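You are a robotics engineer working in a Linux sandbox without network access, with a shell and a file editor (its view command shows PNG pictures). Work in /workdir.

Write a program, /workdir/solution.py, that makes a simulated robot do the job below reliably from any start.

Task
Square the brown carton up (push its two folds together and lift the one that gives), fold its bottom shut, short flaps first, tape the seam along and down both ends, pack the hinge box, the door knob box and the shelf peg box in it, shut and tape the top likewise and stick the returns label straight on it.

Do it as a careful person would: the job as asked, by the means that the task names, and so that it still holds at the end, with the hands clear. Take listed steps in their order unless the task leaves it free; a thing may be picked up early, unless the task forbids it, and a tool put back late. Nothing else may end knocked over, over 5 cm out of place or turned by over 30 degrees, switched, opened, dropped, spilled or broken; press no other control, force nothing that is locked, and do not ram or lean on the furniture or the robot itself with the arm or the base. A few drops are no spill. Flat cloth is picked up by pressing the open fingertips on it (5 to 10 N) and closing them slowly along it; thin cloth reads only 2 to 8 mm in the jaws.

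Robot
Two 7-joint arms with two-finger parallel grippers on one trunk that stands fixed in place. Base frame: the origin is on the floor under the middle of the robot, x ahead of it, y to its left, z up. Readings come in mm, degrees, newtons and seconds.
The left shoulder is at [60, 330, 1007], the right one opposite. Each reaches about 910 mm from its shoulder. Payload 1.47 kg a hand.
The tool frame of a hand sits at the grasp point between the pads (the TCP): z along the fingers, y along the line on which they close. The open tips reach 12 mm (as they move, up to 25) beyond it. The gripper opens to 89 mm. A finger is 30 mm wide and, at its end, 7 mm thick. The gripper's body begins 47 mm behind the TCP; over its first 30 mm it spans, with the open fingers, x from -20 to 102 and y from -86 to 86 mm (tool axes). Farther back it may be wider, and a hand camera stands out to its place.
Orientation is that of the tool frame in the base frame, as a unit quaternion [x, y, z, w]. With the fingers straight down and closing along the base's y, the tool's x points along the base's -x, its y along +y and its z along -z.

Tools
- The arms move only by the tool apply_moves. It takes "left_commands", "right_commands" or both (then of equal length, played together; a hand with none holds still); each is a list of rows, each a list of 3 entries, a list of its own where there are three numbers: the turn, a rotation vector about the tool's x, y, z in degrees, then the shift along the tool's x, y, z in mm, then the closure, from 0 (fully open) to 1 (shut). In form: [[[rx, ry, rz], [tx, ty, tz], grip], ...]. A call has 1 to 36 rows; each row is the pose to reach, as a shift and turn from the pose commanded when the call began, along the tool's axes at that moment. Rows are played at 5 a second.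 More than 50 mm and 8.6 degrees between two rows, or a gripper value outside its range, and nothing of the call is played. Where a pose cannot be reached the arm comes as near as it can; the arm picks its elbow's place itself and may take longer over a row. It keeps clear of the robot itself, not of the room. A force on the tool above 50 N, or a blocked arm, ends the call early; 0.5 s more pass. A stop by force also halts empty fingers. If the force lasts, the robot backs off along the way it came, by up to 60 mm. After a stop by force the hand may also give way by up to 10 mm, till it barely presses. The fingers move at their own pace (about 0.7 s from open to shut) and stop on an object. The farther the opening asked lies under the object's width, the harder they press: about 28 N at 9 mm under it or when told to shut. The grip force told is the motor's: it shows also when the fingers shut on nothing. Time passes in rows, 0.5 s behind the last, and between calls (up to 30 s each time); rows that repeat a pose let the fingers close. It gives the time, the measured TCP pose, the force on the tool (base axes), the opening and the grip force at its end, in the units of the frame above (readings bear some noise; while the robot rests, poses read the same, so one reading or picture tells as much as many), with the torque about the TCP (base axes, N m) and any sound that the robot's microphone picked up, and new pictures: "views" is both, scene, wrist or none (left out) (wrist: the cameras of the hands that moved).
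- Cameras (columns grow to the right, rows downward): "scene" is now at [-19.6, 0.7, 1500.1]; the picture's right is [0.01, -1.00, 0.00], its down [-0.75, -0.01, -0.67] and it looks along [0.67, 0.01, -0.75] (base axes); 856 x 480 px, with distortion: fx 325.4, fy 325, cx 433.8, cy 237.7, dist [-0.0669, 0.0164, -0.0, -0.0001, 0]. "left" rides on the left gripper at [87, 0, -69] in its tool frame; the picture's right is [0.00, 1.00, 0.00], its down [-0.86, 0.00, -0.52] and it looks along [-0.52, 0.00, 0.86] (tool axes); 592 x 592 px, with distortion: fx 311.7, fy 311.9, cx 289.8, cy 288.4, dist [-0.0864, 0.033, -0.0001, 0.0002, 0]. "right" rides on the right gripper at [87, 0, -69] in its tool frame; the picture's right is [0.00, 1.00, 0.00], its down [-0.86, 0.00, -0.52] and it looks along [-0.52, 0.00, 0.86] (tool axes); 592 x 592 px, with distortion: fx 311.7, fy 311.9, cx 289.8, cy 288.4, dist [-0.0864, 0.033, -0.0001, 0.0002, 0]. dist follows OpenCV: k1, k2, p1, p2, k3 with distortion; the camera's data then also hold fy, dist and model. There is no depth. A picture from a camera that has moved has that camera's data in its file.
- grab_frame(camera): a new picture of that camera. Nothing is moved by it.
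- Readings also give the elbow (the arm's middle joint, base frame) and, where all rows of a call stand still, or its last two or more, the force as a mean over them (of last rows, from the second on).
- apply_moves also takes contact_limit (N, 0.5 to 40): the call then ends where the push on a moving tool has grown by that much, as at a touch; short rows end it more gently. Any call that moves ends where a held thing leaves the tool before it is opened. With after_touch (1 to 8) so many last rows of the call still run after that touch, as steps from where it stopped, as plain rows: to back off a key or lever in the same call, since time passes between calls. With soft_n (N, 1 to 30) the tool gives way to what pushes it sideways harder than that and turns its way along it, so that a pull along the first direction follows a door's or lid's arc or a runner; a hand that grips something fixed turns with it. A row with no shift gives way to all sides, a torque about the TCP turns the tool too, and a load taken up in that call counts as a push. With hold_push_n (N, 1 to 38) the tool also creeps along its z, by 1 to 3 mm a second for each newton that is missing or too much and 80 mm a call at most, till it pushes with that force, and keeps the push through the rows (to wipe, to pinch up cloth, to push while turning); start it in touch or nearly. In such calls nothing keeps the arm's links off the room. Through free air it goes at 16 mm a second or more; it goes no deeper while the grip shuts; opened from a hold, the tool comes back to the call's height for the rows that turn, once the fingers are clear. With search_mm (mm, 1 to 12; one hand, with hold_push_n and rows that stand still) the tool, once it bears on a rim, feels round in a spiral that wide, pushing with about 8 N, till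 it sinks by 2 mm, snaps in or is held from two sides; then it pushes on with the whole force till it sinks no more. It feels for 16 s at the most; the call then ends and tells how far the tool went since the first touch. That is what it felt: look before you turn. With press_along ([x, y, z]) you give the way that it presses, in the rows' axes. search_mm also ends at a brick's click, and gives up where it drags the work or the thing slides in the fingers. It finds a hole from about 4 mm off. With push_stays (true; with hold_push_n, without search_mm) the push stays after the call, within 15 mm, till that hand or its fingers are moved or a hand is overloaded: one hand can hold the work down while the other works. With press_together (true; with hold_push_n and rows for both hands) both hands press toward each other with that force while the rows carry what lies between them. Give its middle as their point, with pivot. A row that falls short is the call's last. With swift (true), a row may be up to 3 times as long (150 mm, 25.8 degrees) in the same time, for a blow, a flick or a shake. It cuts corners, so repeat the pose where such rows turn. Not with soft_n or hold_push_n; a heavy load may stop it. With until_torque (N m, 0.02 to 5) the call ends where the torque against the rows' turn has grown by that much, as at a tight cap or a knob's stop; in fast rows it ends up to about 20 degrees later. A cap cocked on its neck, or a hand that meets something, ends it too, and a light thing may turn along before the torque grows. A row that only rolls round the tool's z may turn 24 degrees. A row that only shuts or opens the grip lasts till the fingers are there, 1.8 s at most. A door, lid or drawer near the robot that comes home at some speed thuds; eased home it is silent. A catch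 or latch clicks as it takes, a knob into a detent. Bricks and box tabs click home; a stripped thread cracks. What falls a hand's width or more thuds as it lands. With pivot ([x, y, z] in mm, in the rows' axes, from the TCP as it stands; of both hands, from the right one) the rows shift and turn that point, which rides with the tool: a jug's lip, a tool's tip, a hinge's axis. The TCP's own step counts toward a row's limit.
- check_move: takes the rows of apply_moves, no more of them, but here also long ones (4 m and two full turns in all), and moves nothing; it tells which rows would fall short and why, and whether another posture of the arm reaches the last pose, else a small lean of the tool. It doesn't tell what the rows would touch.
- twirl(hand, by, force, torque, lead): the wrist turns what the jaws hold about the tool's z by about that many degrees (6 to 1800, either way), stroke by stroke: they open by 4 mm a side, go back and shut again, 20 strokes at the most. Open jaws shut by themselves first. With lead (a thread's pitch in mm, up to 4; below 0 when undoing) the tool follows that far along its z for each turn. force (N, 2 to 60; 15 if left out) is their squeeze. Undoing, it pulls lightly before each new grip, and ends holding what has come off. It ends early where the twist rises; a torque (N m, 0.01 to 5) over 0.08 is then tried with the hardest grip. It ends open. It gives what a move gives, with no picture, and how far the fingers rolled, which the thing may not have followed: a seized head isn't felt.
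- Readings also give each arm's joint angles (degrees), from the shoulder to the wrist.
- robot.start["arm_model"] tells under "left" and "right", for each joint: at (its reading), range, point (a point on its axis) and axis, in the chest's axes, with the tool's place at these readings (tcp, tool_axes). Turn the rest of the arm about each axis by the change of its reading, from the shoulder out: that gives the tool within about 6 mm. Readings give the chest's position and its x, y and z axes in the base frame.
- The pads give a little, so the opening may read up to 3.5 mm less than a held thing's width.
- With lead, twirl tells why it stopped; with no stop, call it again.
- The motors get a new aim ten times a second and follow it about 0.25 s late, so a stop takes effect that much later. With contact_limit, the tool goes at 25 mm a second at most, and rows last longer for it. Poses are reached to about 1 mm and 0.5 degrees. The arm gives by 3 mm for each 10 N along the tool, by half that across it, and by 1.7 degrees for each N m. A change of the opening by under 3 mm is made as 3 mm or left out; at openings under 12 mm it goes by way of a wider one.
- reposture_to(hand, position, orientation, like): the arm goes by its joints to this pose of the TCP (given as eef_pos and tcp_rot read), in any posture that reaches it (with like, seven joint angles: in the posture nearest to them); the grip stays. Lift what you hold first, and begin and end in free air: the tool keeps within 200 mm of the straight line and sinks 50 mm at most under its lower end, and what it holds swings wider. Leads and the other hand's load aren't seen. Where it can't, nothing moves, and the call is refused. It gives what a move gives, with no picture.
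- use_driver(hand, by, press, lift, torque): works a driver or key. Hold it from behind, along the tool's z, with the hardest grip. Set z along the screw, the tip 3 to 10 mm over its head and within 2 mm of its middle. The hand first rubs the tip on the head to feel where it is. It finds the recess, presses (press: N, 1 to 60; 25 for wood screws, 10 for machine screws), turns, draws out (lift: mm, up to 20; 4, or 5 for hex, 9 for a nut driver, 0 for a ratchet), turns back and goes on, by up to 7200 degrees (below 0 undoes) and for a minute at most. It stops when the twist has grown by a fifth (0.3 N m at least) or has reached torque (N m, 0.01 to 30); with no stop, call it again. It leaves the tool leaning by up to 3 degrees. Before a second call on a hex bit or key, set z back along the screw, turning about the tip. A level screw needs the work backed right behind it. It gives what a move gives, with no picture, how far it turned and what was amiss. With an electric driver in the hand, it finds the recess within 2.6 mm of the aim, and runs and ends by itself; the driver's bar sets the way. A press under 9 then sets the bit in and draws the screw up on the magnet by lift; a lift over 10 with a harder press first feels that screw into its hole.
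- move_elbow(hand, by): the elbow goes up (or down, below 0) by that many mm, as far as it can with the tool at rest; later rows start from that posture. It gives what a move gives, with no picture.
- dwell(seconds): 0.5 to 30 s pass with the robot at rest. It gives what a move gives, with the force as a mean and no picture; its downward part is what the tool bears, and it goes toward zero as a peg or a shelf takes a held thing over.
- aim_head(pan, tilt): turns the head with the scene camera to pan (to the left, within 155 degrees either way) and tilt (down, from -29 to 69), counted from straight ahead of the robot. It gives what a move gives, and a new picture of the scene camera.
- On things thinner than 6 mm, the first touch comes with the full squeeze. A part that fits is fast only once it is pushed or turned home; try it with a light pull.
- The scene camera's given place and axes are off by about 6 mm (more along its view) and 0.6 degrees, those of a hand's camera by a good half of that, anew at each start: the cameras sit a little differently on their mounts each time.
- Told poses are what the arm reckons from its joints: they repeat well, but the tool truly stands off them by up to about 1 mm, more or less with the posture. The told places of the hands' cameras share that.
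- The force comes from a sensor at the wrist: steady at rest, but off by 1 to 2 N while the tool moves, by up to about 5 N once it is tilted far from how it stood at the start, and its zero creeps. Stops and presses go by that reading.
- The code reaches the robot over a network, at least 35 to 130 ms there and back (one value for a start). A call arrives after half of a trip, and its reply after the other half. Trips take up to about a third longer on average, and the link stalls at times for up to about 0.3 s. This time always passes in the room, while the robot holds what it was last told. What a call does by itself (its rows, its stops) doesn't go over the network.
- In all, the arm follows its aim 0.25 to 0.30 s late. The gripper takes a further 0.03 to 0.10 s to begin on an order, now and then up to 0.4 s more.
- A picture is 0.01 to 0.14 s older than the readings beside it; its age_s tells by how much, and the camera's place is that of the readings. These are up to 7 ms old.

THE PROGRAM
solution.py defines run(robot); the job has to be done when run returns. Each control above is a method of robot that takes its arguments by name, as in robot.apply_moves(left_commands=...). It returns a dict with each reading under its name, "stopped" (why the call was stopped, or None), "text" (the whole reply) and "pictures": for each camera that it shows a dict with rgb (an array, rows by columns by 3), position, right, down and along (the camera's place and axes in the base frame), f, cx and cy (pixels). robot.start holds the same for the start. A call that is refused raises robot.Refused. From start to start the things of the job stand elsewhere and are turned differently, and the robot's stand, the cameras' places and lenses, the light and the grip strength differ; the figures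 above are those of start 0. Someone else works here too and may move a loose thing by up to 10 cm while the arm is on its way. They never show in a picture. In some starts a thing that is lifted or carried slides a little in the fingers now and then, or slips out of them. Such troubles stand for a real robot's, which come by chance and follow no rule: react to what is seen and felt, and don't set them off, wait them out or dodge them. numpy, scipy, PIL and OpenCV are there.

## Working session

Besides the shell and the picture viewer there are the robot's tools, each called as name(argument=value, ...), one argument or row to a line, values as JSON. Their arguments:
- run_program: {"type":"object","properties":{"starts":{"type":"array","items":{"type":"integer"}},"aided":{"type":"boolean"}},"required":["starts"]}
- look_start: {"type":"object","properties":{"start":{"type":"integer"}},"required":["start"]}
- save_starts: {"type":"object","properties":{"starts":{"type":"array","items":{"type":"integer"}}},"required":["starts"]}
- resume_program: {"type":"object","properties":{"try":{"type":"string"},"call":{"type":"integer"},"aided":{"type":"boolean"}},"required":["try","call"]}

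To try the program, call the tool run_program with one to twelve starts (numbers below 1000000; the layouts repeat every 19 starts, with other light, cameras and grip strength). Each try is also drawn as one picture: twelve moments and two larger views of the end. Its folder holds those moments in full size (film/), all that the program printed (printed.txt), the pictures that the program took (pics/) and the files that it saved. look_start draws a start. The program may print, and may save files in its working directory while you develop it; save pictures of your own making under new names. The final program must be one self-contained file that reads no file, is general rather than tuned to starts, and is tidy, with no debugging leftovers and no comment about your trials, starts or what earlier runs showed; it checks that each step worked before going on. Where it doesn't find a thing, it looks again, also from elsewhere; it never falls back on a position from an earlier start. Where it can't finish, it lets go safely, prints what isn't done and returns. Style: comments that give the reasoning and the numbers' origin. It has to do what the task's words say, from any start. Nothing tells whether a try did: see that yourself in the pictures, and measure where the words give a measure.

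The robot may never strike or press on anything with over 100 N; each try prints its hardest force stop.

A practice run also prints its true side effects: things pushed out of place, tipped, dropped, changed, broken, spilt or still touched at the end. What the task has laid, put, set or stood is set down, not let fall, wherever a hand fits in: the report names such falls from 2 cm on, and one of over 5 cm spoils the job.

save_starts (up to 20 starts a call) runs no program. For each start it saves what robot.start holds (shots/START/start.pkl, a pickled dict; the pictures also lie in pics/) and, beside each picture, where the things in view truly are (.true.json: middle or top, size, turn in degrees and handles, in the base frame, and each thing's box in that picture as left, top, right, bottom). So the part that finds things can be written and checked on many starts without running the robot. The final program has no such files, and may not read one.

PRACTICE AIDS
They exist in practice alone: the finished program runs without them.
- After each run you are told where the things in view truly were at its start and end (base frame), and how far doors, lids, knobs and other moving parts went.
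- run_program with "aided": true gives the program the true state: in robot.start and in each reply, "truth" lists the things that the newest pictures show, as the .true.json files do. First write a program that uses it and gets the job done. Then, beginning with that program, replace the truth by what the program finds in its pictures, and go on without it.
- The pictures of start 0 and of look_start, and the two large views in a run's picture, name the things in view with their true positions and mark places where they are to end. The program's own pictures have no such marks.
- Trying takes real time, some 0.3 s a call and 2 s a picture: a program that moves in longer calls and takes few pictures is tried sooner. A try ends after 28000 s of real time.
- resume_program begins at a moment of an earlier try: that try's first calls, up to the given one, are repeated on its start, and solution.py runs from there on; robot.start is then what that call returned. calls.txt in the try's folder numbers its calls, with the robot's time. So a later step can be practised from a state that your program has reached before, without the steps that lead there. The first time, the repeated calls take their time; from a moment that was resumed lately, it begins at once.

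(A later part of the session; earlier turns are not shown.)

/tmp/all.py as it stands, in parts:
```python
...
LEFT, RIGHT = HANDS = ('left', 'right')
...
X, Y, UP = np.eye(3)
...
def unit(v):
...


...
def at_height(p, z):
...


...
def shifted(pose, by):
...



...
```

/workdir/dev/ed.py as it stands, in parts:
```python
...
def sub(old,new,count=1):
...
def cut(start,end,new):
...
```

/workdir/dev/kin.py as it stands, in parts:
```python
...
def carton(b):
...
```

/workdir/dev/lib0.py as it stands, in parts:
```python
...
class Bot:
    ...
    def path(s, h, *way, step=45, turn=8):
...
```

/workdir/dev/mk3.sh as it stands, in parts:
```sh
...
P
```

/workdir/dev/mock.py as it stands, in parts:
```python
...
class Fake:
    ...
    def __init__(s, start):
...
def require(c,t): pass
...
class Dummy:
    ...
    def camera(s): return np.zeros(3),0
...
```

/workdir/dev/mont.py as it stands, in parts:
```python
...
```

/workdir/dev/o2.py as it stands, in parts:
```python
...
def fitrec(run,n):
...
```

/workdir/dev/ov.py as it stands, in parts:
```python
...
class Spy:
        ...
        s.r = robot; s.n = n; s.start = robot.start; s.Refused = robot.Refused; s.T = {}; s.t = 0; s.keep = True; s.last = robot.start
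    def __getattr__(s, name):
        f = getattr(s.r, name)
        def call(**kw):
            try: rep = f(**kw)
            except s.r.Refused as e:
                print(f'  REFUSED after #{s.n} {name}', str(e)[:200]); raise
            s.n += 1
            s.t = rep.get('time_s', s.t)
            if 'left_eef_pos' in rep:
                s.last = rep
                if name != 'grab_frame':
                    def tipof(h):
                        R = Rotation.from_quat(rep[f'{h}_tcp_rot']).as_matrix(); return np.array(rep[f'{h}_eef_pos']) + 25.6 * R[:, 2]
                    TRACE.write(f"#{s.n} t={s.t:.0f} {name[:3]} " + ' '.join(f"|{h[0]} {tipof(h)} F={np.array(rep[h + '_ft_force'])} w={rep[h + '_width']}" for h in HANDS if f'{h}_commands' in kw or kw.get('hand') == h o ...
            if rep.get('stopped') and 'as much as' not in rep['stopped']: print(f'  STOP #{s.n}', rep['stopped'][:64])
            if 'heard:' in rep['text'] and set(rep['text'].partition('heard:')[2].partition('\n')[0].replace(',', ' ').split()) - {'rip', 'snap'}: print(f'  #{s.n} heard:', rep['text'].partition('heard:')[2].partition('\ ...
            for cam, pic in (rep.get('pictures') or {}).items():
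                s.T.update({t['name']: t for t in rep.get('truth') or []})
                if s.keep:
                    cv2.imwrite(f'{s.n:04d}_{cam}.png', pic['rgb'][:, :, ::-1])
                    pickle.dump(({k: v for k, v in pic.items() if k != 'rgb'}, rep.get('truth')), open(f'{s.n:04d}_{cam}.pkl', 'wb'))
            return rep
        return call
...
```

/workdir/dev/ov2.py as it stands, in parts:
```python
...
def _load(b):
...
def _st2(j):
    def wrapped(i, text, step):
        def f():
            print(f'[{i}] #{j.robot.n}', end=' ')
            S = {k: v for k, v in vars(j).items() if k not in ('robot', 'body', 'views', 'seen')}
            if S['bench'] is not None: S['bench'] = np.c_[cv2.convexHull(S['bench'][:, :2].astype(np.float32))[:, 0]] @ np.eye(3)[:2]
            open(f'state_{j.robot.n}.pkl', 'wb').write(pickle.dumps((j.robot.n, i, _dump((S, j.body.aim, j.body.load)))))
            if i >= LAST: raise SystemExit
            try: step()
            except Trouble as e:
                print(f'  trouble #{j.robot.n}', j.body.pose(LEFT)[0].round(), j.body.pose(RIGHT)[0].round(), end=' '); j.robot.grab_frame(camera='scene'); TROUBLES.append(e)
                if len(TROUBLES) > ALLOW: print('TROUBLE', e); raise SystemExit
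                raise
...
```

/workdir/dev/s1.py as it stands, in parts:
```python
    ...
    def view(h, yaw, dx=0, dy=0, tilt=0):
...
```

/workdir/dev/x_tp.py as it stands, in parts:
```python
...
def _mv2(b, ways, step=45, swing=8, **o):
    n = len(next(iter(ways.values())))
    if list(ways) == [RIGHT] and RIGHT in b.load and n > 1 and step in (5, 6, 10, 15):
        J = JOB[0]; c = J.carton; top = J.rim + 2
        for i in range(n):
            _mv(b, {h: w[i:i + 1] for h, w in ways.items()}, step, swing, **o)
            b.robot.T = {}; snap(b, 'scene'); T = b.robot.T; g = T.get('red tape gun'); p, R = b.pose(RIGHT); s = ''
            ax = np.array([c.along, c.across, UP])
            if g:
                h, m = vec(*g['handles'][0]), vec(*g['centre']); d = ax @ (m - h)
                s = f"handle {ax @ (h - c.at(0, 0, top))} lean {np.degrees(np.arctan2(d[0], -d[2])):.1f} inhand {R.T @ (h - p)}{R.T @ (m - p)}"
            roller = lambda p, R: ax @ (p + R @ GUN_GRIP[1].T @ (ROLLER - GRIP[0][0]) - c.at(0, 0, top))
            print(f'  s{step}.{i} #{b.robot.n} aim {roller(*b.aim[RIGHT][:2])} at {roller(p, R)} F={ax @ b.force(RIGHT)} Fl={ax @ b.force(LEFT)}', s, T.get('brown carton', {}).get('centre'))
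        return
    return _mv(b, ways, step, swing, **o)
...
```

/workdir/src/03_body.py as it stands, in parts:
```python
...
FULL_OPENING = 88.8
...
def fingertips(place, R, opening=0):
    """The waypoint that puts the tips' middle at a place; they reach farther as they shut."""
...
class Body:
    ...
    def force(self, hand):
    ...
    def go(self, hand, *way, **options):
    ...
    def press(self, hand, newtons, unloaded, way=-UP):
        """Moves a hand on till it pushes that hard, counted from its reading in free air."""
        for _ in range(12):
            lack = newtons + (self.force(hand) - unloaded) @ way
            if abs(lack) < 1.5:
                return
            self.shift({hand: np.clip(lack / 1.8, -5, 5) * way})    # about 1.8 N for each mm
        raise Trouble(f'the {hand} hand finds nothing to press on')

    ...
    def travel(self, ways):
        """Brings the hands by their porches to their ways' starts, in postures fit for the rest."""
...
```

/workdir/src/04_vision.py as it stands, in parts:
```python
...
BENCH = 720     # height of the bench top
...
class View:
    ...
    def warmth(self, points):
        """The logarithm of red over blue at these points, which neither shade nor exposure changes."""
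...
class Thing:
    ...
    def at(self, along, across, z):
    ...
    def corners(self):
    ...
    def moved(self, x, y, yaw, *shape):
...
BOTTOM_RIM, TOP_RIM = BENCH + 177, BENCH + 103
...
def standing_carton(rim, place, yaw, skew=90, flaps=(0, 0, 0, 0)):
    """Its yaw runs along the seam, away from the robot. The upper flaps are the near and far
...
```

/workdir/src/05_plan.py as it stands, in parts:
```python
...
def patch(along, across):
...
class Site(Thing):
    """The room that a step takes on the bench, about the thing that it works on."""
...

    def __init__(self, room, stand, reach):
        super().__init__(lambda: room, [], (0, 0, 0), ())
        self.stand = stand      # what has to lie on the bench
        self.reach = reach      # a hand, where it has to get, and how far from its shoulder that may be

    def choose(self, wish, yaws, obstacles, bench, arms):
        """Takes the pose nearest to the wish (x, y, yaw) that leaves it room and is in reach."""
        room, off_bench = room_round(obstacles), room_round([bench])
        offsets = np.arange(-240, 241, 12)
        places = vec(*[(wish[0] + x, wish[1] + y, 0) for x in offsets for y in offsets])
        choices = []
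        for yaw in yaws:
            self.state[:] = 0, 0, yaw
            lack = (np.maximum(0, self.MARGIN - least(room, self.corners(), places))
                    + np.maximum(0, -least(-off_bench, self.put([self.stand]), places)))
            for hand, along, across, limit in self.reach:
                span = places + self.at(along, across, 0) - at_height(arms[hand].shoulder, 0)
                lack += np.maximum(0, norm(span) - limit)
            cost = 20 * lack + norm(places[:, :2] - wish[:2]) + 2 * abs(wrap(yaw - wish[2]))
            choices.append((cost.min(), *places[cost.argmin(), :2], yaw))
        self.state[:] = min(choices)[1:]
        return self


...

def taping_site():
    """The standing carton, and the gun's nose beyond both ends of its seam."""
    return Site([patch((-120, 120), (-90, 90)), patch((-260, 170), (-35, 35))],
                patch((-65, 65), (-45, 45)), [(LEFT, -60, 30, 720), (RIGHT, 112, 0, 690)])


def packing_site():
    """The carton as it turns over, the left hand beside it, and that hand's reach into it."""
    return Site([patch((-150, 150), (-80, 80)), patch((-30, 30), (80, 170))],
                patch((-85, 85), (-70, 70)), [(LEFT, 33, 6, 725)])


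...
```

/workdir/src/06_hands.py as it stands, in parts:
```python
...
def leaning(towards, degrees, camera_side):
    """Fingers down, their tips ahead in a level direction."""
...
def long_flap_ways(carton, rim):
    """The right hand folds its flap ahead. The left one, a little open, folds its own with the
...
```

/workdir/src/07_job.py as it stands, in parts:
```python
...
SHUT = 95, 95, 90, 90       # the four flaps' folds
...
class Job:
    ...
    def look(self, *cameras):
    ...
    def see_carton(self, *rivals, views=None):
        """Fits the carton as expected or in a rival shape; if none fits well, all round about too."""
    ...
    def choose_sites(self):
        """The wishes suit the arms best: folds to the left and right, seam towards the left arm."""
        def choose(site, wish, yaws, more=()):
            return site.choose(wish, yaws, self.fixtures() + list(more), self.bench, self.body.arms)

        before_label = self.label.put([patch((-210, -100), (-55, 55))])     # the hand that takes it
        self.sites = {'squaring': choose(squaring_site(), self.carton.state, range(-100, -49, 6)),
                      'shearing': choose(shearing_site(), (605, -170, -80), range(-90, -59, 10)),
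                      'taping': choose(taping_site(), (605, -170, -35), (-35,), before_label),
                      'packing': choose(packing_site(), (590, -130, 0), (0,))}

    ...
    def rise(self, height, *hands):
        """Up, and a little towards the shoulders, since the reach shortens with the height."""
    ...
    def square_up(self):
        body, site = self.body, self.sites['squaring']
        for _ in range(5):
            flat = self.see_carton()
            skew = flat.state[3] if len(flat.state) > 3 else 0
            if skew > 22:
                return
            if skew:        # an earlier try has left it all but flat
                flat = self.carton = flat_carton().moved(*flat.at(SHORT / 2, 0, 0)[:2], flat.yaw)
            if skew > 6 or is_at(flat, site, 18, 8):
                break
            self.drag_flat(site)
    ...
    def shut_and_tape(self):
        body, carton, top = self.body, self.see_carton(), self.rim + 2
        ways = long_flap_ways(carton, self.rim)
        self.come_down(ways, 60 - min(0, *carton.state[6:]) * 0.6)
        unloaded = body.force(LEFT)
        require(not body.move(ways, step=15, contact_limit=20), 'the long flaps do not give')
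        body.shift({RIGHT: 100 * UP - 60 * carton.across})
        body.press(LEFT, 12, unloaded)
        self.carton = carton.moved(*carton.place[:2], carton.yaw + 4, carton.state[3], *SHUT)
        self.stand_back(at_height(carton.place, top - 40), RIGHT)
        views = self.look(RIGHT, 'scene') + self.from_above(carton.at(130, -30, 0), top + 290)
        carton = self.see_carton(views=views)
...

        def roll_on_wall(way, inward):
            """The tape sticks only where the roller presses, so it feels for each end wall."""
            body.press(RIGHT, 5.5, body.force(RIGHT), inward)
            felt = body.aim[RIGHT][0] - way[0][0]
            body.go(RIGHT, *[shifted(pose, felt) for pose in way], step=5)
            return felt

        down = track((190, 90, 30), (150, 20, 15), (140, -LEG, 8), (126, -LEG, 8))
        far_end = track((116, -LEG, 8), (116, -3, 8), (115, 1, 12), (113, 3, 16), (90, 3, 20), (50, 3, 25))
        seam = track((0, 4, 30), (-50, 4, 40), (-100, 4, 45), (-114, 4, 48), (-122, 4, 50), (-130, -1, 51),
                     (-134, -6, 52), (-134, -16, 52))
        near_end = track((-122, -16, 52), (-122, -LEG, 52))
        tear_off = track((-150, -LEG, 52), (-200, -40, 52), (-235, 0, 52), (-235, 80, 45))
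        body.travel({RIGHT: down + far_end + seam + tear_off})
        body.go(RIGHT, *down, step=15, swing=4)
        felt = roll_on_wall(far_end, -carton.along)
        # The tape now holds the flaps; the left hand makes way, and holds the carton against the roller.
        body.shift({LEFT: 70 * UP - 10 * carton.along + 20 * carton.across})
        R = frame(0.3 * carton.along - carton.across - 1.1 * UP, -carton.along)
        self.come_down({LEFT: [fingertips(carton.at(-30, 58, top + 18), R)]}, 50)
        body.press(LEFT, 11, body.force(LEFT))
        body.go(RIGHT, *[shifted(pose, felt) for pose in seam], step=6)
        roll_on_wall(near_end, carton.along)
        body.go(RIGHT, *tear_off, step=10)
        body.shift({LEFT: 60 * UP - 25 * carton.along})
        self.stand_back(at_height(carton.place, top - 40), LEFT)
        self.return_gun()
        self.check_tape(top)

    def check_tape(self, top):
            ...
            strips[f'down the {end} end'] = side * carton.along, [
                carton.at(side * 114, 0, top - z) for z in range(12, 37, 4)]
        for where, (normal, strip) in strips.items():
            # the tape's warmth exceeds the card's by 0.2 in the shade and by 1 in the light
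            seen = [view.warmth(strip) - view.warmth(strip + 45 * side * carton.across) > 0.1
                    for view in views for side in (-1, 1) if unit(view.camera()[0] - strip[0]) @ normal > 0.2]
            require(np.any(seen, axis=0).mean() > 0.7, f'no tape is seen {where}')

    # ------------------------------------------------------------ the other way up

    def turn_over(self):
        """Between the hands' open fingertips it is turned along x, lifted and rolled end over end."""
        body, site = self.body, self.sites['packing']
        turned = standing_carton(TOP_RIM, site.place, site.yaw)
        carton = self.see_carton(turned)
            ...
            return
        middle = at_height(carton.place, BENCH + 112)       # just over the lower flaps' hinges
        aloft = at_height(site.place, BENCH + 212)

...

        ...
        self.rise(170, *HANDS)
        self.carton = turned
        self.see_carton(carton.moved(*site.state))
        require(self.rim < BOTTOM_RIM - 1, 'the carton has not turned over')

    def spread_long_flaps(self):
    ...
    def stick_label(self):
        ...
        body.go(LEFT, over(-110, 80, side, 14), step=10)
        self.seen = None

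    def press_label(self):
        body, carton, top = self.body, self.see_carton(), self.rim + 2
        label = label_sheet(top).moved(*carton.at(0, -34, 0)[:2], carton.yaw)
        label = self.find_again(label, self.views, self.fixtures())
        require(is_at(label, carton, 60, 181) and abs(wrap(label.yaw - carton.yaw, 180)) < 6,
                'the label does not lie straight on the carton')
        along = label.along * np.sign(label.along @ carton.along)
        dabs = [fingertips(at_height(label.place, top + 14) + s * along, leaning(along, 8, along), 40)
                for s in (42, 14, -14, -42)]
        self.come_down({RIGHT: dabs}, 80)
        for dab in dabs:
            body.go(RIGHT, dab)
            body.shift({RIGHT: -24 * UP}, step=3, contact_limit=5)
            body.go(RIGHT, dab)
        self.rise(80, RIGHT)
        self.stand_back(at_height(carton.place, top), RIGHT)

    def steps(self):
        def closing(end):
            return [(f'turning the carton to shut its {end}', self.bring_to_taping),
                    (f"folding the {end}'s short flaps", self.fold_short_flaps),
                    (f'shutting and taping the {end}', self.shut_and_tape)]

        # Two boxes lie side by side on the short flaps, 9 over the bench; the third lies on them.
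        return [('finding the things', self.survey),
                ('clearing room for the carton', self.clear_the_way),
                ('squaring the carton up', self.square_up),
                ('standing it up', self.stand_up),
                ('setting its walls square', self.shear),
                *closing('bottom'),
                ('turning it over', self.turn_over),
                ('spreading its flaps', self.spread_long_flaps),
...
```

```bash
cd /workdir; dev/L 1 xxxx 260 | sed 's/\.0\b//g;s/\. / /g'
```

```text
== runs/066_start3
[7] #218 see #223 m=0.56 [650 -163 -31 86 80 86 96 89] d=5/-0 err [1.5 2.2 -0.3] th=87 [91, 89, 53, 52] z=846 tilt=90
grip [34.8 0 -1.3]
 s15 #259 aim [190 -0 90.] at [191.2 0.9 90 ] F=[-0.6 -0.4 -4.6] Fl=[-2.1 1.6 10.5] handle [104.1 -1.3 308 ] lean 40.2 inhand [-20.7 -0.2 -24.5][42.6 -16.9 45.2] [608, -229, 846]
 s15.1 #261 aim [150 0 20.] at [151.6 0.1 21.3] F=[-0.7 -0.4 -4.1] Fl=[-2.6 1.5 10.5] handle [123.3 -0.4 254 ] lean 25.6 inhand [-20.8 -0.9 -23.8][42.5 -17.6 45.5] [608, -229, 846]
 s15.2 #263 aim [140 -0 -42.] at [141.7 1.3 -41.4] F=[-1.2 -0.4 -4.3] Fl=[-2.5 1.4 10.7] handle [142.2 -0.8 193 ] lean 18.3 inhand [-20.6 0.1 -24.2][41.6 -16.6 45.4] [608, -229, 846]
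 s15.3 #265 aim [126 -0 -42.] at [127.7 1.6 -42.1] F=[-1 -0.7 -4.3] Fl=[-2 1.5 10.2] handle [127.8 -0 192 ] lean 18.6 inhand [-20.5 -0 -23.9][42.4 -17 45.3] [608, -229, 846]
 s5 #272 aim [116.9 -0 -42 ] at [125.1 0.6 -41 ] F=[3.1 -0.6 -4.6] Fl=[-2.7 1.4 10.8] handle [118.9 -0.7 193 ] lean 20.9 inhand [-20.7 1 -23.8][42.2 -17.6 45.4] [608, -229, 847]
 s5.1 #274 aim [116.9 -0 -3 ] at [124.1 -0 -2.4] F=[2.6 -1 -4.7] Fl=[-3.7 1.4 11 ] handle [118.9 -0.7 232 ] lean 20.9 inhand [-20.9 0.5 -24.1][41.8 -18.3 45.2] [607, -229, 847]
 s5.2 #276 aim [115.9 -0 1 ] at [122.3 0.8 3.5] F=[1.8 -0.8 -1.9] Fl=[-2.9 1.7 10.8] handle [101.9 -1.5 237 ] lean 24.3 inhand [-20.4 0.4 -24.4][42.1 -17.9 45.4] [608, -229, 846]
 s5.3 #278 aim [113.9 -0 3 ] at [119.2 1.8 6.2] F=[2.1 -0.2 -1.7] Fl=[-1.8 1.4 10 ] handle [82.5 -0.2 237 ] lean 28.8 inhand [-20.5 0.3 -23.3][42.2 -18.5 45.2] [608, -229, 846]
 s5.4 #280 aim [90.9 -0 3 ] at [102.6 1.8 12.1] F=[3.3 -0.7 3.1] Fl=[-0.8 1.3 9.6] handle [43.6 -1.3 238 ] lean 35.7 inhand [-20.3 1.8 -23.6][41.4 -19.8 45.2] [608, -229, 846]
 s5.5 #282 aim [50.9 -0 3 ] at [56.7 2.7 12.9] F=[0.9 -0.7 4.9] Fl=[-1.7 2.5 8.4] handle [-17.1 1 235 ] lean 37.6 inhand [-21.2 0.3 -23.2][42.4 -17.7 44.7] [606, -231, 846]
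 s6 #302 aim [0.9 -0 4 ] at [6.5 3.5 12.6] F=[-0 -0.6 3.8] Fl=[-3 0.8 9.8] handle [-87.1 1.3 228 ] lean 42.9 inhand [-22 0.5 -23.6][42.6 -18 44.2] [607, -230, 846]
 s6.1 #304 aim [-49.1 -0 4 ] at [-44.3 2.7 11.5] F=[0 -0.8 3.1] Fl=[-3.4 1.1 10 ] handle [-173.2 1.3 207 ] lean 52.9 inhand [-21.5 0.7 -23 ][41.9 -17.8 44.5] [607, -230, 846]
 s6.2 #306 aim [-99.1 -0 4 ] at [-94.8 2.5 11.2] F=[0.7 0.2 2.6] Fl=[-3.2 1.1 10.1] handle [-240.9 1.7 194 ] lean 58.5 inhand [-21.5 1.3 -23 ][43.1 -18.4 44.8] [607, -230, 846]
 s6.3 #308 aim [-113.1 -0 4 ] at [-109.2 1.9 10.7] F=[0.6 -0.6 2.3] Fl=[-3.3 0.9 10 ] handle [-264.3 1.8 186 ] lean 61 inhand [-21.7 1.1 -22.9][42.6 -17.7 44.3] [607, -230, 846]
 s6.4 #310 aim [-121.1 0 4 ] at [-123.2 0.3 -0.9] F=[-1.8 -0 -4.5] Fl=[1.1 0.7 8.9] handle [-276.8 1.4 177 ] lean 59.2 inhand [-22.4 -0.8 -23.2][42.9 -17.2 44.8] [611, -231, 846]
 s6.5 #312 aim [-129.1 0 -1 ] at [-127.4 1.4 -2 ] F=[-0.2 -0.3 -5 ] Fl=[0.7 0.6 9.1] handle [-286.2 1.6 170 ] lean 61.5 inhand [-21.4 -0.5 -22.8][42.6 -17.5 44.4] [611, -231, 846]
 s6.6 #314 aim [-133.1 -0 -6 ] at [-131.8 2.2 -7 ] F=[-0 -0.4 -4.7] Fl=[-0.2 0.9 9.7] handle [-293.4 1.9 163 ] lean 61.8 inhand [-21.8 -1 -23.1][42.7 -17 45.1] [611, -231, 846]
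 s6.7 #316 aim [-133.1 -0 -16 ] at [-132.1 2 -17.4] F=[0.2 -0.3 -4.7] Fl=[-0.3 1 9.8] handle [-293.4 1.9 152 ] lean 62.1 inhand [-21.5 -0.8 -22.5][42.4 -17 44.4] [611, -231, 846]
 s5 #322 aim [-122.2 -0 -16 ] at [-124.7 3 -18 ] F=[-4.1 -0.1 -3.8] Fl=[0.2 1 9.6] handle [-284.5 2.6 154 ] lean 61 inhand [-22 -1 -23.1][42.8 -16.8 44.4] [611, -231, 846]
 s5.1 #324 aim [-122.2 -0 -42 ] at [-124.7 4 -44.1] F=[-4.8 -0.6 -3.3] Fl=[0.1 0.8 9.5] handle [-284.1 4 127 ] lean 61.7 inhand [-21.7 -0.4 -22.2][43.5 -17.3 44.6] [611, -231, 846]
 s10 #326 aim [-150 -0 -42.] at [-148.7 2.1 -43.1] F=[0.2 -0.3 -4.6] Fl=[0.4 0.9 9.4] handle [-310.6 3.4 126 ] lean 62.4 inhand [-22.2 -0.9 -22 ][43.4 -17.5 44.5] [611, -231, 846]
 s10.1 #328 aim [-200 0 -40.] at [-198.2 2.3 -41.2] F=[0.1 -0.6 -4.7] Fl=[0.4 0.8 9.5] handle [-360.8 3.7 128 ] lean 62.4 inhand [-22.8 -0.5 -22.4][42.9 -17.1 44.1] [611, -231, 846]
 s10.2 #330 aim [-235 0 -0.] at [-234 2.1 -0.7] F=[0.1 -0.6 -4.9] Fl=[0.3 0.8 9.5] handle [-396.1 2.5 168 ] lean 62.5 inhand [-21.6 -0.4 -22.6][43.3 -17.2 45 ] [611, -231, 846]
 s10.3 #332 aim [-235 0 80.] at [-233.7 1.5 79.2] F=[0.1 -0.6 -4.9] Fl=[0.1 0.5 9.5] handle [-374.5 1.4 267 ] lean 55 inhand [-22.2 -0.4 -23.1][43.5 -16.6 44.9] [611, -231, 846]
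 trouble #354 [450 150 1130.] [732 -322 984.] TROUBLE no tape is seen down the far end
end wall 777
```

```bash
cd /workdir && python3 - <<'E'
exec(open('/workdir/dev/ed.py').read())
sub('''        def roll_on_wall(way, inward):
            """The tape sticks only where the roller presses, so it feels for each end wall."""
            body.press(RIGHT, 5.5, body.force(RIGHT), inward)
''','''        def roll_on_wall(way, inward, newtons):
            """The tape sticks only where the roller presses, so it feels for each end wall."""
            body.press(RIGHT, newtons, body.force(RIGHT), inward)
''')
sub("felt = roll_on_wall(far_end, -carton.along)","felt = roll_on_wall(far_end, -carton.along, 7.5)     # a new strip takes from about 4 N on")
sub("roll_on_wall(near_end, carton.along)","roll_on_wall(near_end, carton.along, 6)")
sub("""        for _ in range(12):
            lack =""","""        for _ in range(16):
            lack =""")
E
sed -i 's/if list(ways) == \[RIGHT\] and RIGHT in b.load and n > 1 and step in (5, 6, 10, 15)/if list(ways) == [RIGHT] and RIGHT in b.load and n > 1 and step in (5, 6, 10)/; s/ inhand {R.T @ (h - p)}{R.T @ (m - p)}//; s/Fl={ax @ b.force(LEFT)}/q={b.joints(RIGHT)[0].round()}/' dev/x_tp.py
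sed -i "s/    def __getattr__(s, name):/    def __getattr__(s, name):/; s/            s.t = rep.get('time_s', s.t)/            s.t = rep.get('time_s', s.t); s.text = rep['text'] if name != 'grab_frame' else getattr(s, 'text', '')/" dev/ov.py
sed -i "s/end=' '); j.robot.grab_frame(camera='scene'); TROUBLES.append(e)/end=' '); 'short' in str(e) and print(j.robot.text[:300].split('time_s')[0], j.body.joints(LEFT).round(), j.body.joints(RIGHT).round()); j.robot.grab_frame(camera='scene'); TROUBLES.append(e)/" dev/ov2.py
dev/mk3.sh 063_start15 231 LAST=8 ALLOW=0 x_tp.py; cd runs; python3 ../dev/mont.py a 2 2 063_start12/0227_scene.png@330,100,630,330 063_start9/0504_scene.png@250,100,550,330
```

```text
runs/063_start15
```

resume_program(
  try="063_start15",
  call=231,
  aided=true,
)

```text
start 15: the program ran to its end; ended at 550 s after 108 calls; force stops 0; side effects: returns back bottom is still touched; returns gun is still touched; picture: runs/067_start15/film.png
truly, at the start (base frame, mm): brown carton middle [625.0, -217.0, 722.0], turned -87.0 degrees; hinge box middle [535.0, 29.0, 738.0], turned -89.0 degrees; brown carton inside top [581.0, -219.0, 798.0], turned -87.0 degrees; door knob box middle [569.0, 175.0, 739.0], turned -37.0 degrees; shelf peg box middle [736.0, 162.0, 735.0], turned -1.0 degrees; returns label middle [660.0, 10.0, 795.0], turned -76.0 degrees; brown carton left bottom flap middle [539.0, -186.0, 728.0], turned to 0.0 degrees (shut 90.0, open 0.0); brown carton front bottom flap middle [536.0, -221.0, 722.0], turned to 0.0 degrees (shut 90.0, open 0.0); brown carton back bottom flap middle [544.0, -371.0, 731.0], turned to 0.0 degrees (shut 90.0, open 0.0); brown carton left wall middle [623.0, -182.0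, 728.0], turned to 2.0 degrees (shut 90.0, open 0.0); brown carton back wall middle [632.0, -367.0, 731.0], turned to 178.0 degrees (shut 90.0, open 0.0); brown carton left top flap middle [708.0, -178.0, 728.0], turned to 0.0 degrees (shut 90.0, open 0.0); brown carton front top flap middle [714.0, -213.0, 722.0], turned to 0.0 degrees (shut 90.0, open 0.0); label feeder middle [686.0, 16.0, 757.0], turned -76.0 degrees; brown carton back top flap middle [721.0, -362.0, 731.0], turned to 0.0 degrees (shut 90.0, open 0.0)
truly, at the end (base frame, mm): brown carton middle [545.0, -317.0, 846.0], turned -31.0 degrees; hinge box middle [631.0, 257.0, 738.0], turned -89.0 degrees; brown carton inside top [584.0, -251.0, 891.0], turned -31.0 degrees; door knob box middle [569.0, 175.0, 739.0], turned -37.0 degrees; shelf peg box middle [736.0, 162.0, 735.0], turned -1.0 degrees; returns label middle [660.0, 10.0, 795.0], turned -76.0 degrees; brown carton back bottom flap middle [609.0, -222.0, 897.0], turned to 90.3 degrees (shut 90.0, open 0.0); brown carton back wall middle [629.0, -189.0, 846.0], turned to 92.5 degrees (shut 90.0, open 0.0); brown carton left bottom flap middle [523.0, -217.0, 893.0], turned to 90.1 degrees (shut 90.0, open 0.0); red tape gun middle [413.0, -145.0, 980.0], turned -32.0 degrees; brown carton front bottom flap middle [564.0, -285.0, 897.0], turned to 90.3 degrees (shut 90.0, open 0.0); brown carton left wall middle [491.0, -196.0, 846.0], turned to 87.5 degrees (shut 90.0, open 0.0); brown carton right bottom flap middle [651.0, -290.0, 893.0], turned to 90.9 degrees (shut 90.0, open 0.0); brown carton back top flap middle [629.0, -188.0, 758.0], turned to -0.7 degrees (shut 90.0, open 0.0); brown carton left top flap middle [490.0,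 -195.0, 762.0], turned to -1.2 degrees (shut 90.0, open 0.0); label feeder middle [686.0, 16.0, 757.0], turned -76.0 degrees
truly, parts that move: brown carton left bottom flap turns from 90 (shut) to 0 (open) degrees: 0 at the start, -1 to 164.9 on the way, 90.1 at the end; brown carton front bottom flap turns from 90 (shut) to 0 (open) degrees: 0 at the start, 0 to 90.4 on the way, 90.3 at the end; brown carton back bottom flap turns from 90 (shut) to 0 (open) degrees: 0 at the start, -7 to 90.4 on the way, 90.3 at the end; brown carton left wall turns from 90 (shut) to 0 (open) degrees: 2 at the start, 2 to 135 on the way, 87.5 at the end; brown carton back wall turns from 90 (shut) to 0 (open) degrees: 178 at the start, 45 to 178 on the way, 92.5 at the end; brown carton left top flap turns from 90 (shut) to 0 (open) degrees: 0 at the start, -1.3 to 0 on the way, -1.2 at the end; brown carton front top flap turns from 90 (shut) to 0 (open) degrees: 0 at the start, -1.4 to 5.1 on the way, 5.1 at the end; brown carton back top flap turns from 90 (shut) to 0 (open) degrees: 0 at the start, -3 to 2.5 on the way, -0.7 at the end
```

```bash
cd /workdir; dev/L 1 xxxx 360 | sed 's/\.0\b//g;s/\. / /g'
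```

```text
== runs/067_start15
[7] #231 see #236 m=0.67 [583 -250 -33 88 99 86 56 56] d=5/-1 err [-0.2 2.3 -1 ] th=88 [89, 90, 53, 51] z=846 tilt=90
 see #251 m=0.54 [582 -251 -32 88 99 97 89 90] d=2/-3 err [-2.5 1.3 0.4] th=88 [90, 90, 90, 87] z=846 tilt=90
grip [36.8 0 -0.5]
 press #271+8 r went 18.2
 s5 #281 aim [107.8 -0 -42 ] at [121.9 -2.7 -40.8] F=[7.6 0.2 -5.8] q=[-2 10 -7 103 49 50 83.] handle [111.6 -3.4 187 ] lean 22.6 [541, -315, 847]
 s5.1 #283 aim [107.8 -0 -3 ] at [120.3 -3.3 -3.7] F=[6.9 0 -6.1] q=[-2 9 -7 98 46 55 87.] handle [111.6 -3.4 224 ] lean 22.2 [541, -315, 847]
 s5.2 #285 aim [106.8 -0 1 ] at [119.2 -4 2.1] F=[7.2 -0.3 -5.4] q=[-1 4 -6 104 46 49 85.] handle [94.2 -3.6 229 ] lean 26.9 [541, -315, 847]
 s5.3 #287 aim [104.8 -0 3 ] at [118 -2.1 7.7] F=[6.7 -0.4 -1.6] q=[0 -1 -5 110 47 44 82.] handle [76.7 -3.8 232 ] lean 30.8 [541, -315, 846]
 s5.4 #289 aim [81.8 -0 3 ] at [96.6 -0.8 15.1] F=[5.4 -0.1 3.9] q=[2 -8 -3 120 47 36 81.] handle [36.2 -2.8 235 ] lean 38.3 [541, -315, 846]
 s5.5 #291 aim [41.8 -0 3 ] at [50.6 1 16.8] F=[1.3 -0.2 7.1] q=[4 -19 1 132 47 28 82.] handle [-24.2 -0 232 ] lean 40.3 [539, -318, 846]
 s6 #312 aim [-8.2 -0 4 ] at [-0.1 1.5 16.5] F=[1.4 0.3 6.2] q=[6 -31 8 145 48 20 84.] handle [-93.3 -0.2 225 ] lean 44.3 [541, -316, 846]
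 s6.1 #314 aim [-58.2 -0 4 ] at [-52.8 1.9 14.6] F=[1 0.1 4.2] q=[10 -45 21 160 51 8 90.] handle [-181 1.1 205 ] lean 54 [541, -316, 846]
 s6.2 #316 aim [-108.2 -0 4 ] at [-104.1 2.8 13.9] F=[0.7 0.7 3.7] q=[9 -58 36 167 53 8 102.] handle [-247 1.6 193 ] lean 58.5 [541, -316, 846]
 s6.3 #318 aim [-122.2 -0 4 ] at [-118.5 2.1 13.2] F=[0.1 -0 3.2] q=[10 -63 44 170 53 8 106.] handle [-271.7 1.7 184 ] lean 61.9 [541, -316, 846]
 s6.4 #320 aim [-130.2 -0 4 ] at [-131.1 0.2 1.7] F=[-0.3 0.1 -4.9] q=[10 -65 47 171 54 10 110.] handle [-282 1.2 175 ] lean 59.6 [542, -317, 846]
 s6.5 #322 aim [-138.2 -0 -1 ] at [-138.4 0.8 -2.3] F=[0.1 -0 -5.1] q=[17 -64 39 176 22 5 136.] handle [-292.8 1.6 167 ] lean 61.2 [542, -317, 846]
 s6.6 #324 aim [-142.2 -0 -6 ] at [-142.2 -0.1 -7.2] F=[0.1 0.2 -5.1] q=[19 -64 35 178 3 4 151.] handle [-300.4 0.5 159 ] lean 61.9 [542, -317, 846]
 s6.7 #326 aim [-142.2 -0 -16 ] at [-142.8 0 -17.6] F=[-0.1 0.1 -5.2] q=[18 -63 33 178 -8 1 159.] handle [-300.9 1.4 149 ] lean 61.8 [542, -317, 846]
 press #326+7 r went 19.2
 s5 #335 aim [-123 -0 -16.] at [-127.1 1 -19.1] F=[-4.9 -0.1 -3.3] q=[16 -59 30 178 -9 -2 156.] handle [-281.7 2.6 150 ] lean 60.9 [544, -317, 846]
 s5.1 #337 aim [-123 -0 -42.] at [-126.7 0.8 -41.4] F=[-4.3 0.4 -4 ] q=[9 -57 29 179 -30 -9 173.] handle [-281.7 2.6 127 ] lean 60.9 [545, -317, 846]
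 trouble #338 [594 -169 920.] [361 -113 1008.] [[30 47 4 68 46 59 163.]] [[9 -57 29 179 -30 -9 173.]]
TROUBLE the right hand fell short of its aim
end wall 661
```

View /workdir/v/a.png

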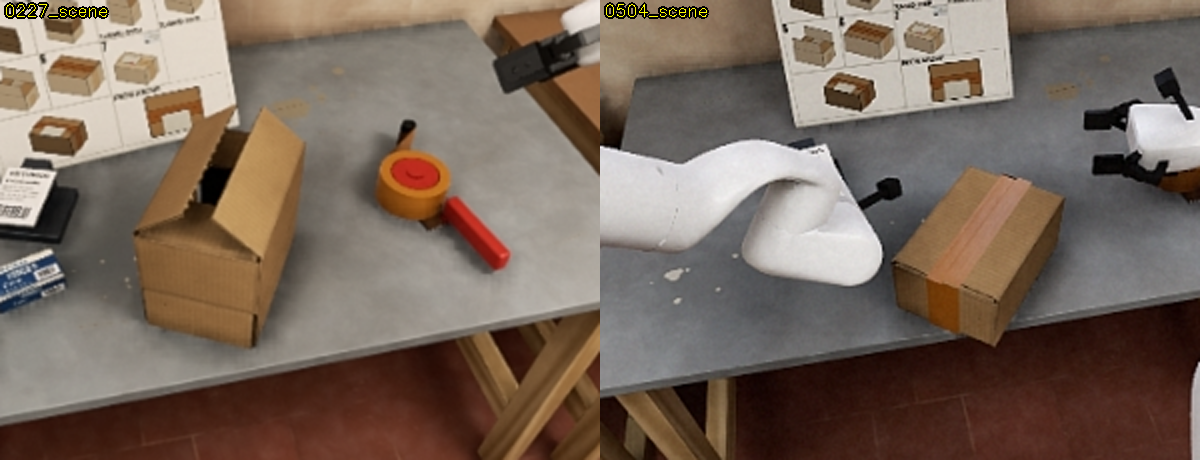

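```bash
cd /workdir && cat > /tmp/t.py <<'E'
exec(open('/workdir/dev/o2.py').read())
import os,re
print(ARM[RIGHT].low,ARM[RIGHT].high)
ims=[]
for d in sorted(glob.glob('/workdir/runs/06[23]_start*')):
    run=os.path.basename(d)
    for f in sorted(glob.glob(d+'/*_fit.pkl')):
        n=int(os.path.basename(f)[:4]); exp,riv,c,names,M=_load(open(f,'rb').read())
        if not(len(riv)==1 and len(riv[0].state)==8 and riv[0].state[6]==40) : continue
        exp,riv,c,views,M,_=fitrec(run,n); top=c.corners()[0][:,2].max()+2; out=[]
        for v in views:
            w=lambda t:v.warmth([c.at(s,t,top) for s in range(-100,101,10)])
            con=np.minimum(w(13)-w(48),w(-13)-w(-48)); out.append('%5.2f/%5.2f'%tuple(np.nanpercentile(con,(10,50))))
        w=lambda t,z0=top:views[2].warmth([c.at(-114,t,z0-z) for z in range(12,37,4)])
        print(run[2:],n,int(top),*out,'near %.2f'%np.minimum(w(10)-w(48),w(-10)-w(-48)).min(), 'hi-lo %.2f'%(w(0,BOTTOM_RIM+2)-w(0,BENCH+48)).mean() if top>850 else '')
E
python3 /tmp/t.py
```

```text
[-175. -116. -175.   -3. -175.  -95. -175.] [175. 118. 175. 181. 175. 178. 175.]
2_start1 248 899  0.72/ 0.83  0.98/ 1.06  0.50/ 0.53 near 1.04 hi-lo 1.14
2_start2 250 899  0.48/ 0.55  0.48/ 1.03 -0.27/-0.22 near 1.02 hi-lo 1.12
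2_start2 508 825  0.54/ 0.87  0.52/ 1.02 -0.26/-0.24 near 0.88 
2_start3 259 899  0.62/ 0.72  0.86/ 0.97  0.42/ 0.47 near 1.07 hi-lo 1.13
2_start3 380 899  0.63/ 0.70  0.87/ 0.96  0.41/ 0.47 near 1.08 hi-lo 1.15
2_start5 249 899  0.64/ 0.76  0.87/ 1.00  0.11/ 0.20 near 1.12 hi-lo 1.19
2_start5 558 825  0.85/ 0.96  0.88/ 1.00  0.13/ 0.19 near 1.07 
2_start8 274 899  0.80/ 0.88  0.55/ 0.87 -0.00/ 0.04 near 1.11 hi-lo 1.27
2_start8 522 825  0.91/ 0.98  0.54/ 0.89  0.13/ 0.18 near 0.94 
3_start1 243 899  0.72/ 0.82  0.98/ 1.06  0.50/ 0.54 near 1.02 hi-lo 1.17
3_start1 558 825  0.81/ 0.92  1.00/ 1.05  0.50/ 0.53 near 0.87 
3_start1 684 825  0.80/ 0.92  1.01/ 1.06  0.50/ 0.54 near 0.91 
3_start11 280 899  0.57/ 0.62  0.79/ 1.03  0.17/ 0.24 near 0.89 hi-lo 0.99
3_start11 547 825  0.69/ 0.83  0.77/ 1.02  0.17/ 0.25 near 0.80 
3_start12 227 899 -0.14/-0.02 -0.33/-0.26 -0.72/-0.04 near -0.04 hi-lo -0.01
3_start12 330 899  0.73/ 0.80  0.99/ 1.07  0.59/ 0.63 near 1.15 hi-lo 1.23
3_start12 708 825  0.81/ 0.91  1.01/ 1.10  0.58/ 0.60 near 0.94 
3_start3 304 899  0.68/ 0.73  0.91/ 0.97  0.41/ 0.47 near 1.09 hi-lo 1.19
3_start3 428 899  0.69/ 0.75  0.91/ 0.97  0.43/ 0.46 near 1.08 hi-lo 1.15
3_start3 559 899  0.69/ 0.77  0.88/ 0.97  0.42/ 0.47 near 1.08 hi-lo 1.14
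3_start3 806 825  0.82/ 0.89  0.94/ 0.98  0.37/ 0.45 near 1.12 
3_start4 242 899  0.48/ 0.55  0.36/ 1.01 -0.19/-0.13 near 0.82 hi-lo 0.98
3_start4 496 825  0.56/ 0.67  0.35/ 0.95 -0.20/-0.10 near 0.63 
3_start6 236 899 -0.02/-0.00 -0.02/-0.01 -0.02/-0.01 near -0.07 hi-lo -0.02
3_start6 466 899  0.65/ 0.71  0.79/ 1.00  0.32/ 0.35 near 0.92 hi-lo 0.99
3_start6 720 825  0.71/ 0.80  0.81/ 1.04  0.34/ 0.36 near 0.85 
3_start6 838 825  0.72/ 0.81  0.81/ 1.03  0.34/ 0.37 near 0.89 
3_start7 282 899  0.73/ 0.80  0.98/ 1.04  0.77/ 0.80 near 1.11 hi-lo 1.20
3_start7 575 825  0.81/ 0.90  1.00/ 1.06  0.81/ 0.84 near 0.96 
3_start9 222 899  0.51/ 0.61  0.87/ 1.04 -0.21/-0.17 near 1.09 hi-lo 1.31
3_start9 485 825  0.69/ 0.95  0.85/ 1.02 -0.23/-0.16 near 1.08 
```

```bash
cd /workdir && python3 - <<'E'
exec(open('/workdir/dev/ed.py').read())
sub('''        body, carton, top = self.body, self.see_carton(), self.rim + 2
        ways = long_flap_ways(carton, self.rim)
''','''        if min(self.carton.state[6:]) > 75 and not self.tape_fault():
            return      # the trouble in an earlier try came after the taping
        body, carton, top = self.body, self.see_carton(), self.rim + 2
        ways = long_flap_ways(carton, self.rim)
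''')
cut('''        self.check_tape(top)
''','''    # ------------------------------------------------------------ the other way up''','''        self.seen = None
        fault = self.tape_fault()
        require(not fault, fault)

    def tape_fault(self):
        """Says what is amiss with the tape, if anything."""
        carton, top = self.see_carton(self.carton.moved(*self.carton.state[:6], 50, 50)), self.rim + 2
        if min(carton.state[6:]) < 75:
            return 'the flaps have sprung open'
        # from beyond the far end the camera, which is tilted towards the fingers, sees that wall
        pose = fingertips(carton.at(165, 0, top + 35), leaning(carton.along, 12, carton.along), FULL_OPENING)
        self.body.travel({RIGHT: [shifted(pose, 60 * UP), pose]})
        self.body.go(RIGHT, pose)
        views = self.views + self.look(RIGHT)
        self.rise(70, RIGHT)
        strips = {'along the seam': (UP, [carton.at(s, 0, top) for s in range(-100, 101, 10)])}
        for end, side in (('near', -1), ('far', 1)):
            strips[f'down the {end} end'] = side * carton.along, [
                carton.at(side * 114, 0, top - z) for z in range(12, 37, 4)]

        def contrast(view, strip):      # 0.2 in the shade and 1 in the light, if it covers both flaps
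            return np.min([np.mean([view.warmth(strip + side * t * carton.across)
                                    - view.warmth(strip + side * (t + 38) * carton.across)
                                    for t in (7, 10, 13)], axis=0) for side in (-1, 1)], axis=0)

        for where, (normal, strip) in strips.items():
            seen = [contrast(view, strip) > 0.08 for view in views
                    if unit(view.camera()[0] - strip[0]) @ normal > 0.2]
            if np.any(seen, axis=0).mean() < 0.85:
                return f'no tape is seen {where}'
        return None

''')
cut('''    def turn_over(self):''','''        middle = at_height(carton.place, BENCH + 112)''','''    def is_turned_over(self):
        """Its outline is the same either way up; the tape's leg on the near wall tells which."""
        carton = self.see_carton(self.carton.moved(*self.sites['packing'].state))
        high, low = self.views[-1].warmth([carton.at(-114, 0, z) for z in (BOTTOM_RIM - 25, BENCH + 25)])
        rim, flaps = (TOP_RIM, (0, 0, 0, 0)) if low > high else (BOTTOM_RIM, SHUT)
        self.carton = self.seen = standing_carton(rim, carton.place, carton.yaw, carton.state[3], flaps)
        return low > high

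    def turn_over(self):
        """Between the hands' open fingertips it is turned along x, lifted and rolled end over end."""
        if self.is_turned_over():
            return
        body, carton, site = self.body, self.carton, self.sites['packing']
''')
sub('''        self.carton = turned
        self.see_carton(carton.moved(*site.state))
        require(self.rim < BOTTOM_RIM - 1, 'the carton has not turned over')
''','''        self.seen = None
        require(self.is_turned_over(), 'the carton has not turned over')
''')
sub('''    def __init__(self, room, stand, reach):
''','''    def __init__(self, room, stand, reach, aside=-np.inf):
''')
sub('''how far from its shoulder that may be
''','''how far from its shoulder that may be
        self.aside = aside      # how far its axis has to pass to the left of the right shoulder
''')
sub('''            for hand, along, across, limit in self.reach:
''','''            lack += np.maximum(0, self.aside - (places - arms[RIGHT].shoulder) @ self.across)
            for hand, along, across, limit in self.reach:
''')
cut('def taping_site():','def packing_site','''def taping_site():
    """The standing carton, and the gun's nose beyond both ends of its seam. The right wrist runs
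    170 beside the seam and cannot come within 210 of its shoulder; the carton may turn a little."""
    return Site([patch((-120, 120), (-90, 90)), patch((-260, 170), (-35, 35))],
                patch((-65, 65), (-45, 45)), [(LEFT, -60, 30, 720), (RIGHT, 112, 0, 690)], 432)


''')
sub("(605, -170, -35), (-35,), before_label)","(605, -170, -35), range(-55, -34, 4), before_label)")
sub("        for _ in range(5):\n            if attempt","        for _ in range(8):\n            if attempt")
E
cat dev/M; cat dev/mock.py
```

```text
#!/bin/bash
cd /workdir; export OMP_NUM_THREADS=1
python3 dev/mock.py $1 0 1 2 3 4 5 6 7 8 9 > /tmp/m1.txt 2>&1 & python3 dev/mock.py $1 10 11 12 13 14 15 16 17 18 > /tmp/m2.txt 2>&1; wait; cat /tmp/m1.txt /tmp/m2.txt | sed 's/  */ /g;s/\[ /[/g' | cut -c1-170
exec(open('/workdir/dev/o2.py').read())
class Fake:
    class Refused(Exception): pass
    def __init__(s, start):
        s.start=dict(start); s.arm={h:Arm(start,h) for h in HANDS}; s.q={h:np.array([start[h+'_joint angles']],float) for h in HANDS}
        s.cmd={h:(np.array(start[h+'_eef_pos']),Rotation.from_quat(start[h+'_tcp_rot']).as_matrix()) for h in HANDS}; s.w={h:88.8 for h in HANDS}; s.n=0; s.rows=0; s.reset(); s.trace=[]; s.plan={h:'' for h in HANDS}
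    def reset(s): s.worst={h:(0,'') for h in HANDS}; s.hops={h:0 for h in HANDS}
    def rep(s):
        r={'text':'','stopped':None}; s.n+=1
        for h in HANDS:
            p,R,_,_=s.arm[h].forward(s.q[h]); r[h+'_eef_pos']=p[0]; r[h+'_tcp_rot']=Rotation.from_matrix(R[0]).as_quat(); r[h+'_ft_force']=np.zeros(3); r[h+'_width']=s.w[h]; r[h+'_joint angles']=s.q[h][0]
        return r
    def apply_moves(s,**kw):
        for h in HANDS:
            if h+'_commands' not in kw: continue
            p0,R0=s.cmd[h]; a=s.arm[h]
            for rv,t,g in kw[h+'_commands']:
                assert -1e-9<=g<=1,g
                pose=(p0+R0@t,R0@Rotation.from_rotvec(rv,degrees=True).as_matrix()); s.rows+=1
                assert norm(pose[0]-s.cmd[h][0])<50 and angle_between(pose[1],s.cmd[h][1])<8.6,(norm(pose[0]-s.cmd[h][0]),angle_between(pose[1],s.cmd[h][1]))
                q,miss,JJ,pts=a.approach(s.q[h],pose,4); s.q[h]=q; s.cmd[h]=pose; s.w[h]=88.8*(1-g)
                room=np.minimum(q-a.low,a.high-q).min(); ag=np.sqrt(abs(np.linalg.eigvalsh(JJ)[0,0])); el=pts[0,3]-a.shoulder
                c={'miss':max(0,miss[0]-1)*2,'lim':max(0,15-room)/5,'sing':max(0,.16-ag)*20,'low':max(0,60-el[2])/40,'in':max(0,-max(90,el[0])-a.side*el[1])/30}
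                if sum(c.values())>s.worst[h][0]:
                    f=sys._getframe()
                    while f.f_back and (not isinstance(f.f_locals.get('self'),Job) or f.f_code.co_name in ('rise','come_down','pinch','unpinch')): f=f.f_back
                    s.worst[h]=(sum(c.values()),f"{max(c,key=c.get)}@{f.f_code.co_name}+{f.f_lineno-f.f_code.co_firstlineno} p={pose[0].round().astype(int)} q={q[0].round().astype(int)} {s.plan[h]}")
        return s.rep()
    def reposture_to(s,hand,position,like,orientation):
        s.q[hand]=np.array([like]); s.cmd[hand]=(np.array(position),Rotation.from_quat(orientation).as_matrix()); s.hops[hand]+=1; return s.rep()
def require(c,t): pass
Job.look=lambda s,*c:[]
Job.see_carton=lambda s,*r,views=None:(views is not None or s.carton_views(), s.carton)[1]
Job.find_again=lambda s,t,v,k=():t
Job.holds=lambda *a:True
_dr=Job.drag
Job.drag=lambda s,h,t,g,*a:(t.colours[0]!='card' and print('  drag',t.colours[0],t.state.round(),g.state.round()),_dr(s,h,t,g,*a))
Body.press=lambda *a:None
class Dummy:
    def shows(s,*a): return np.ones(1)*.5
    def camera(s): return np.zeros(3),0
    def warmth(s,p): return np.zeros(len(p))
Job.look=lambda s,*c:[Dummy()]
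_cp=Body.change_posture
def _cp2(b,hand,way):
    q0=b.joints(hand)[0]; n=b.robot.n; _cp(b,hand,way)
    b.robot.plan[hand]=f"plan {b.burden(hand,b.joints(hand),b.aim[hand],way)[0]:.1f} hops {b.robot.n-n}"
Body.change_posture=_cp2
def mock(L,limit=1.0):
    st=pickle.load(open(f'/workdir/shots/{L}/start.pkl','rb')); r=Fake(st); j=Job(r)
    S,j.bench,_=pickle.load(open(f'/workdir/dev/lay{L}.pkl','rb'))
    j.gun=tape_gun().moved(*S['gun']); j.label=label_sheet(FEEDER_TOP).moved(*S['label'][:2],wrap(S['label'][2],180)); f=S['flat']
    j.carton=flat_carton().moved(*f[:2],wrap(f[2]+90,180)-90); j.boxes={n:small_box(n).moved(*S[n]) for n in BOXES}; j.choose_sites()
    j.body.travel({h:[(*camera_pose(vec(570,150 if h==LEFT else -420,1190),vec(577,142 if h==LEFT else -428,1090),heading(-50)),0)] for h in HANDS}); j.stand_back(vec(620,-150,720),*HANDS)
    if '-s' in sys.argv: print(L,'flat',j.carton.state.round().astype(int),*[x.state.round().astype(int) for x in j.sites.values()]); return
    for t,step in j.steps()[1:]:
        r.reset()
        try: step()
        except Trouble as e: h=LEFT if 'left' in str(e) else RIGHT; print(L,t[:28],'TROUBLE',h[0],r.worst[h][1]); break
        for h in HANDS:
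            if r.worst[h][0]>limit: print(L,t[:28],h[0],f'{r.worst[h][0]:.1f}',r.worst[h][1])
    if '-v' in sys.argv: print(L,'calls',r.n,'rows',r.rows)
if __name__=='__main__':
    for L in sys.argv[2:]:
        if L[0]!='-': mock(int(L),float(sys.argv[1]))
```

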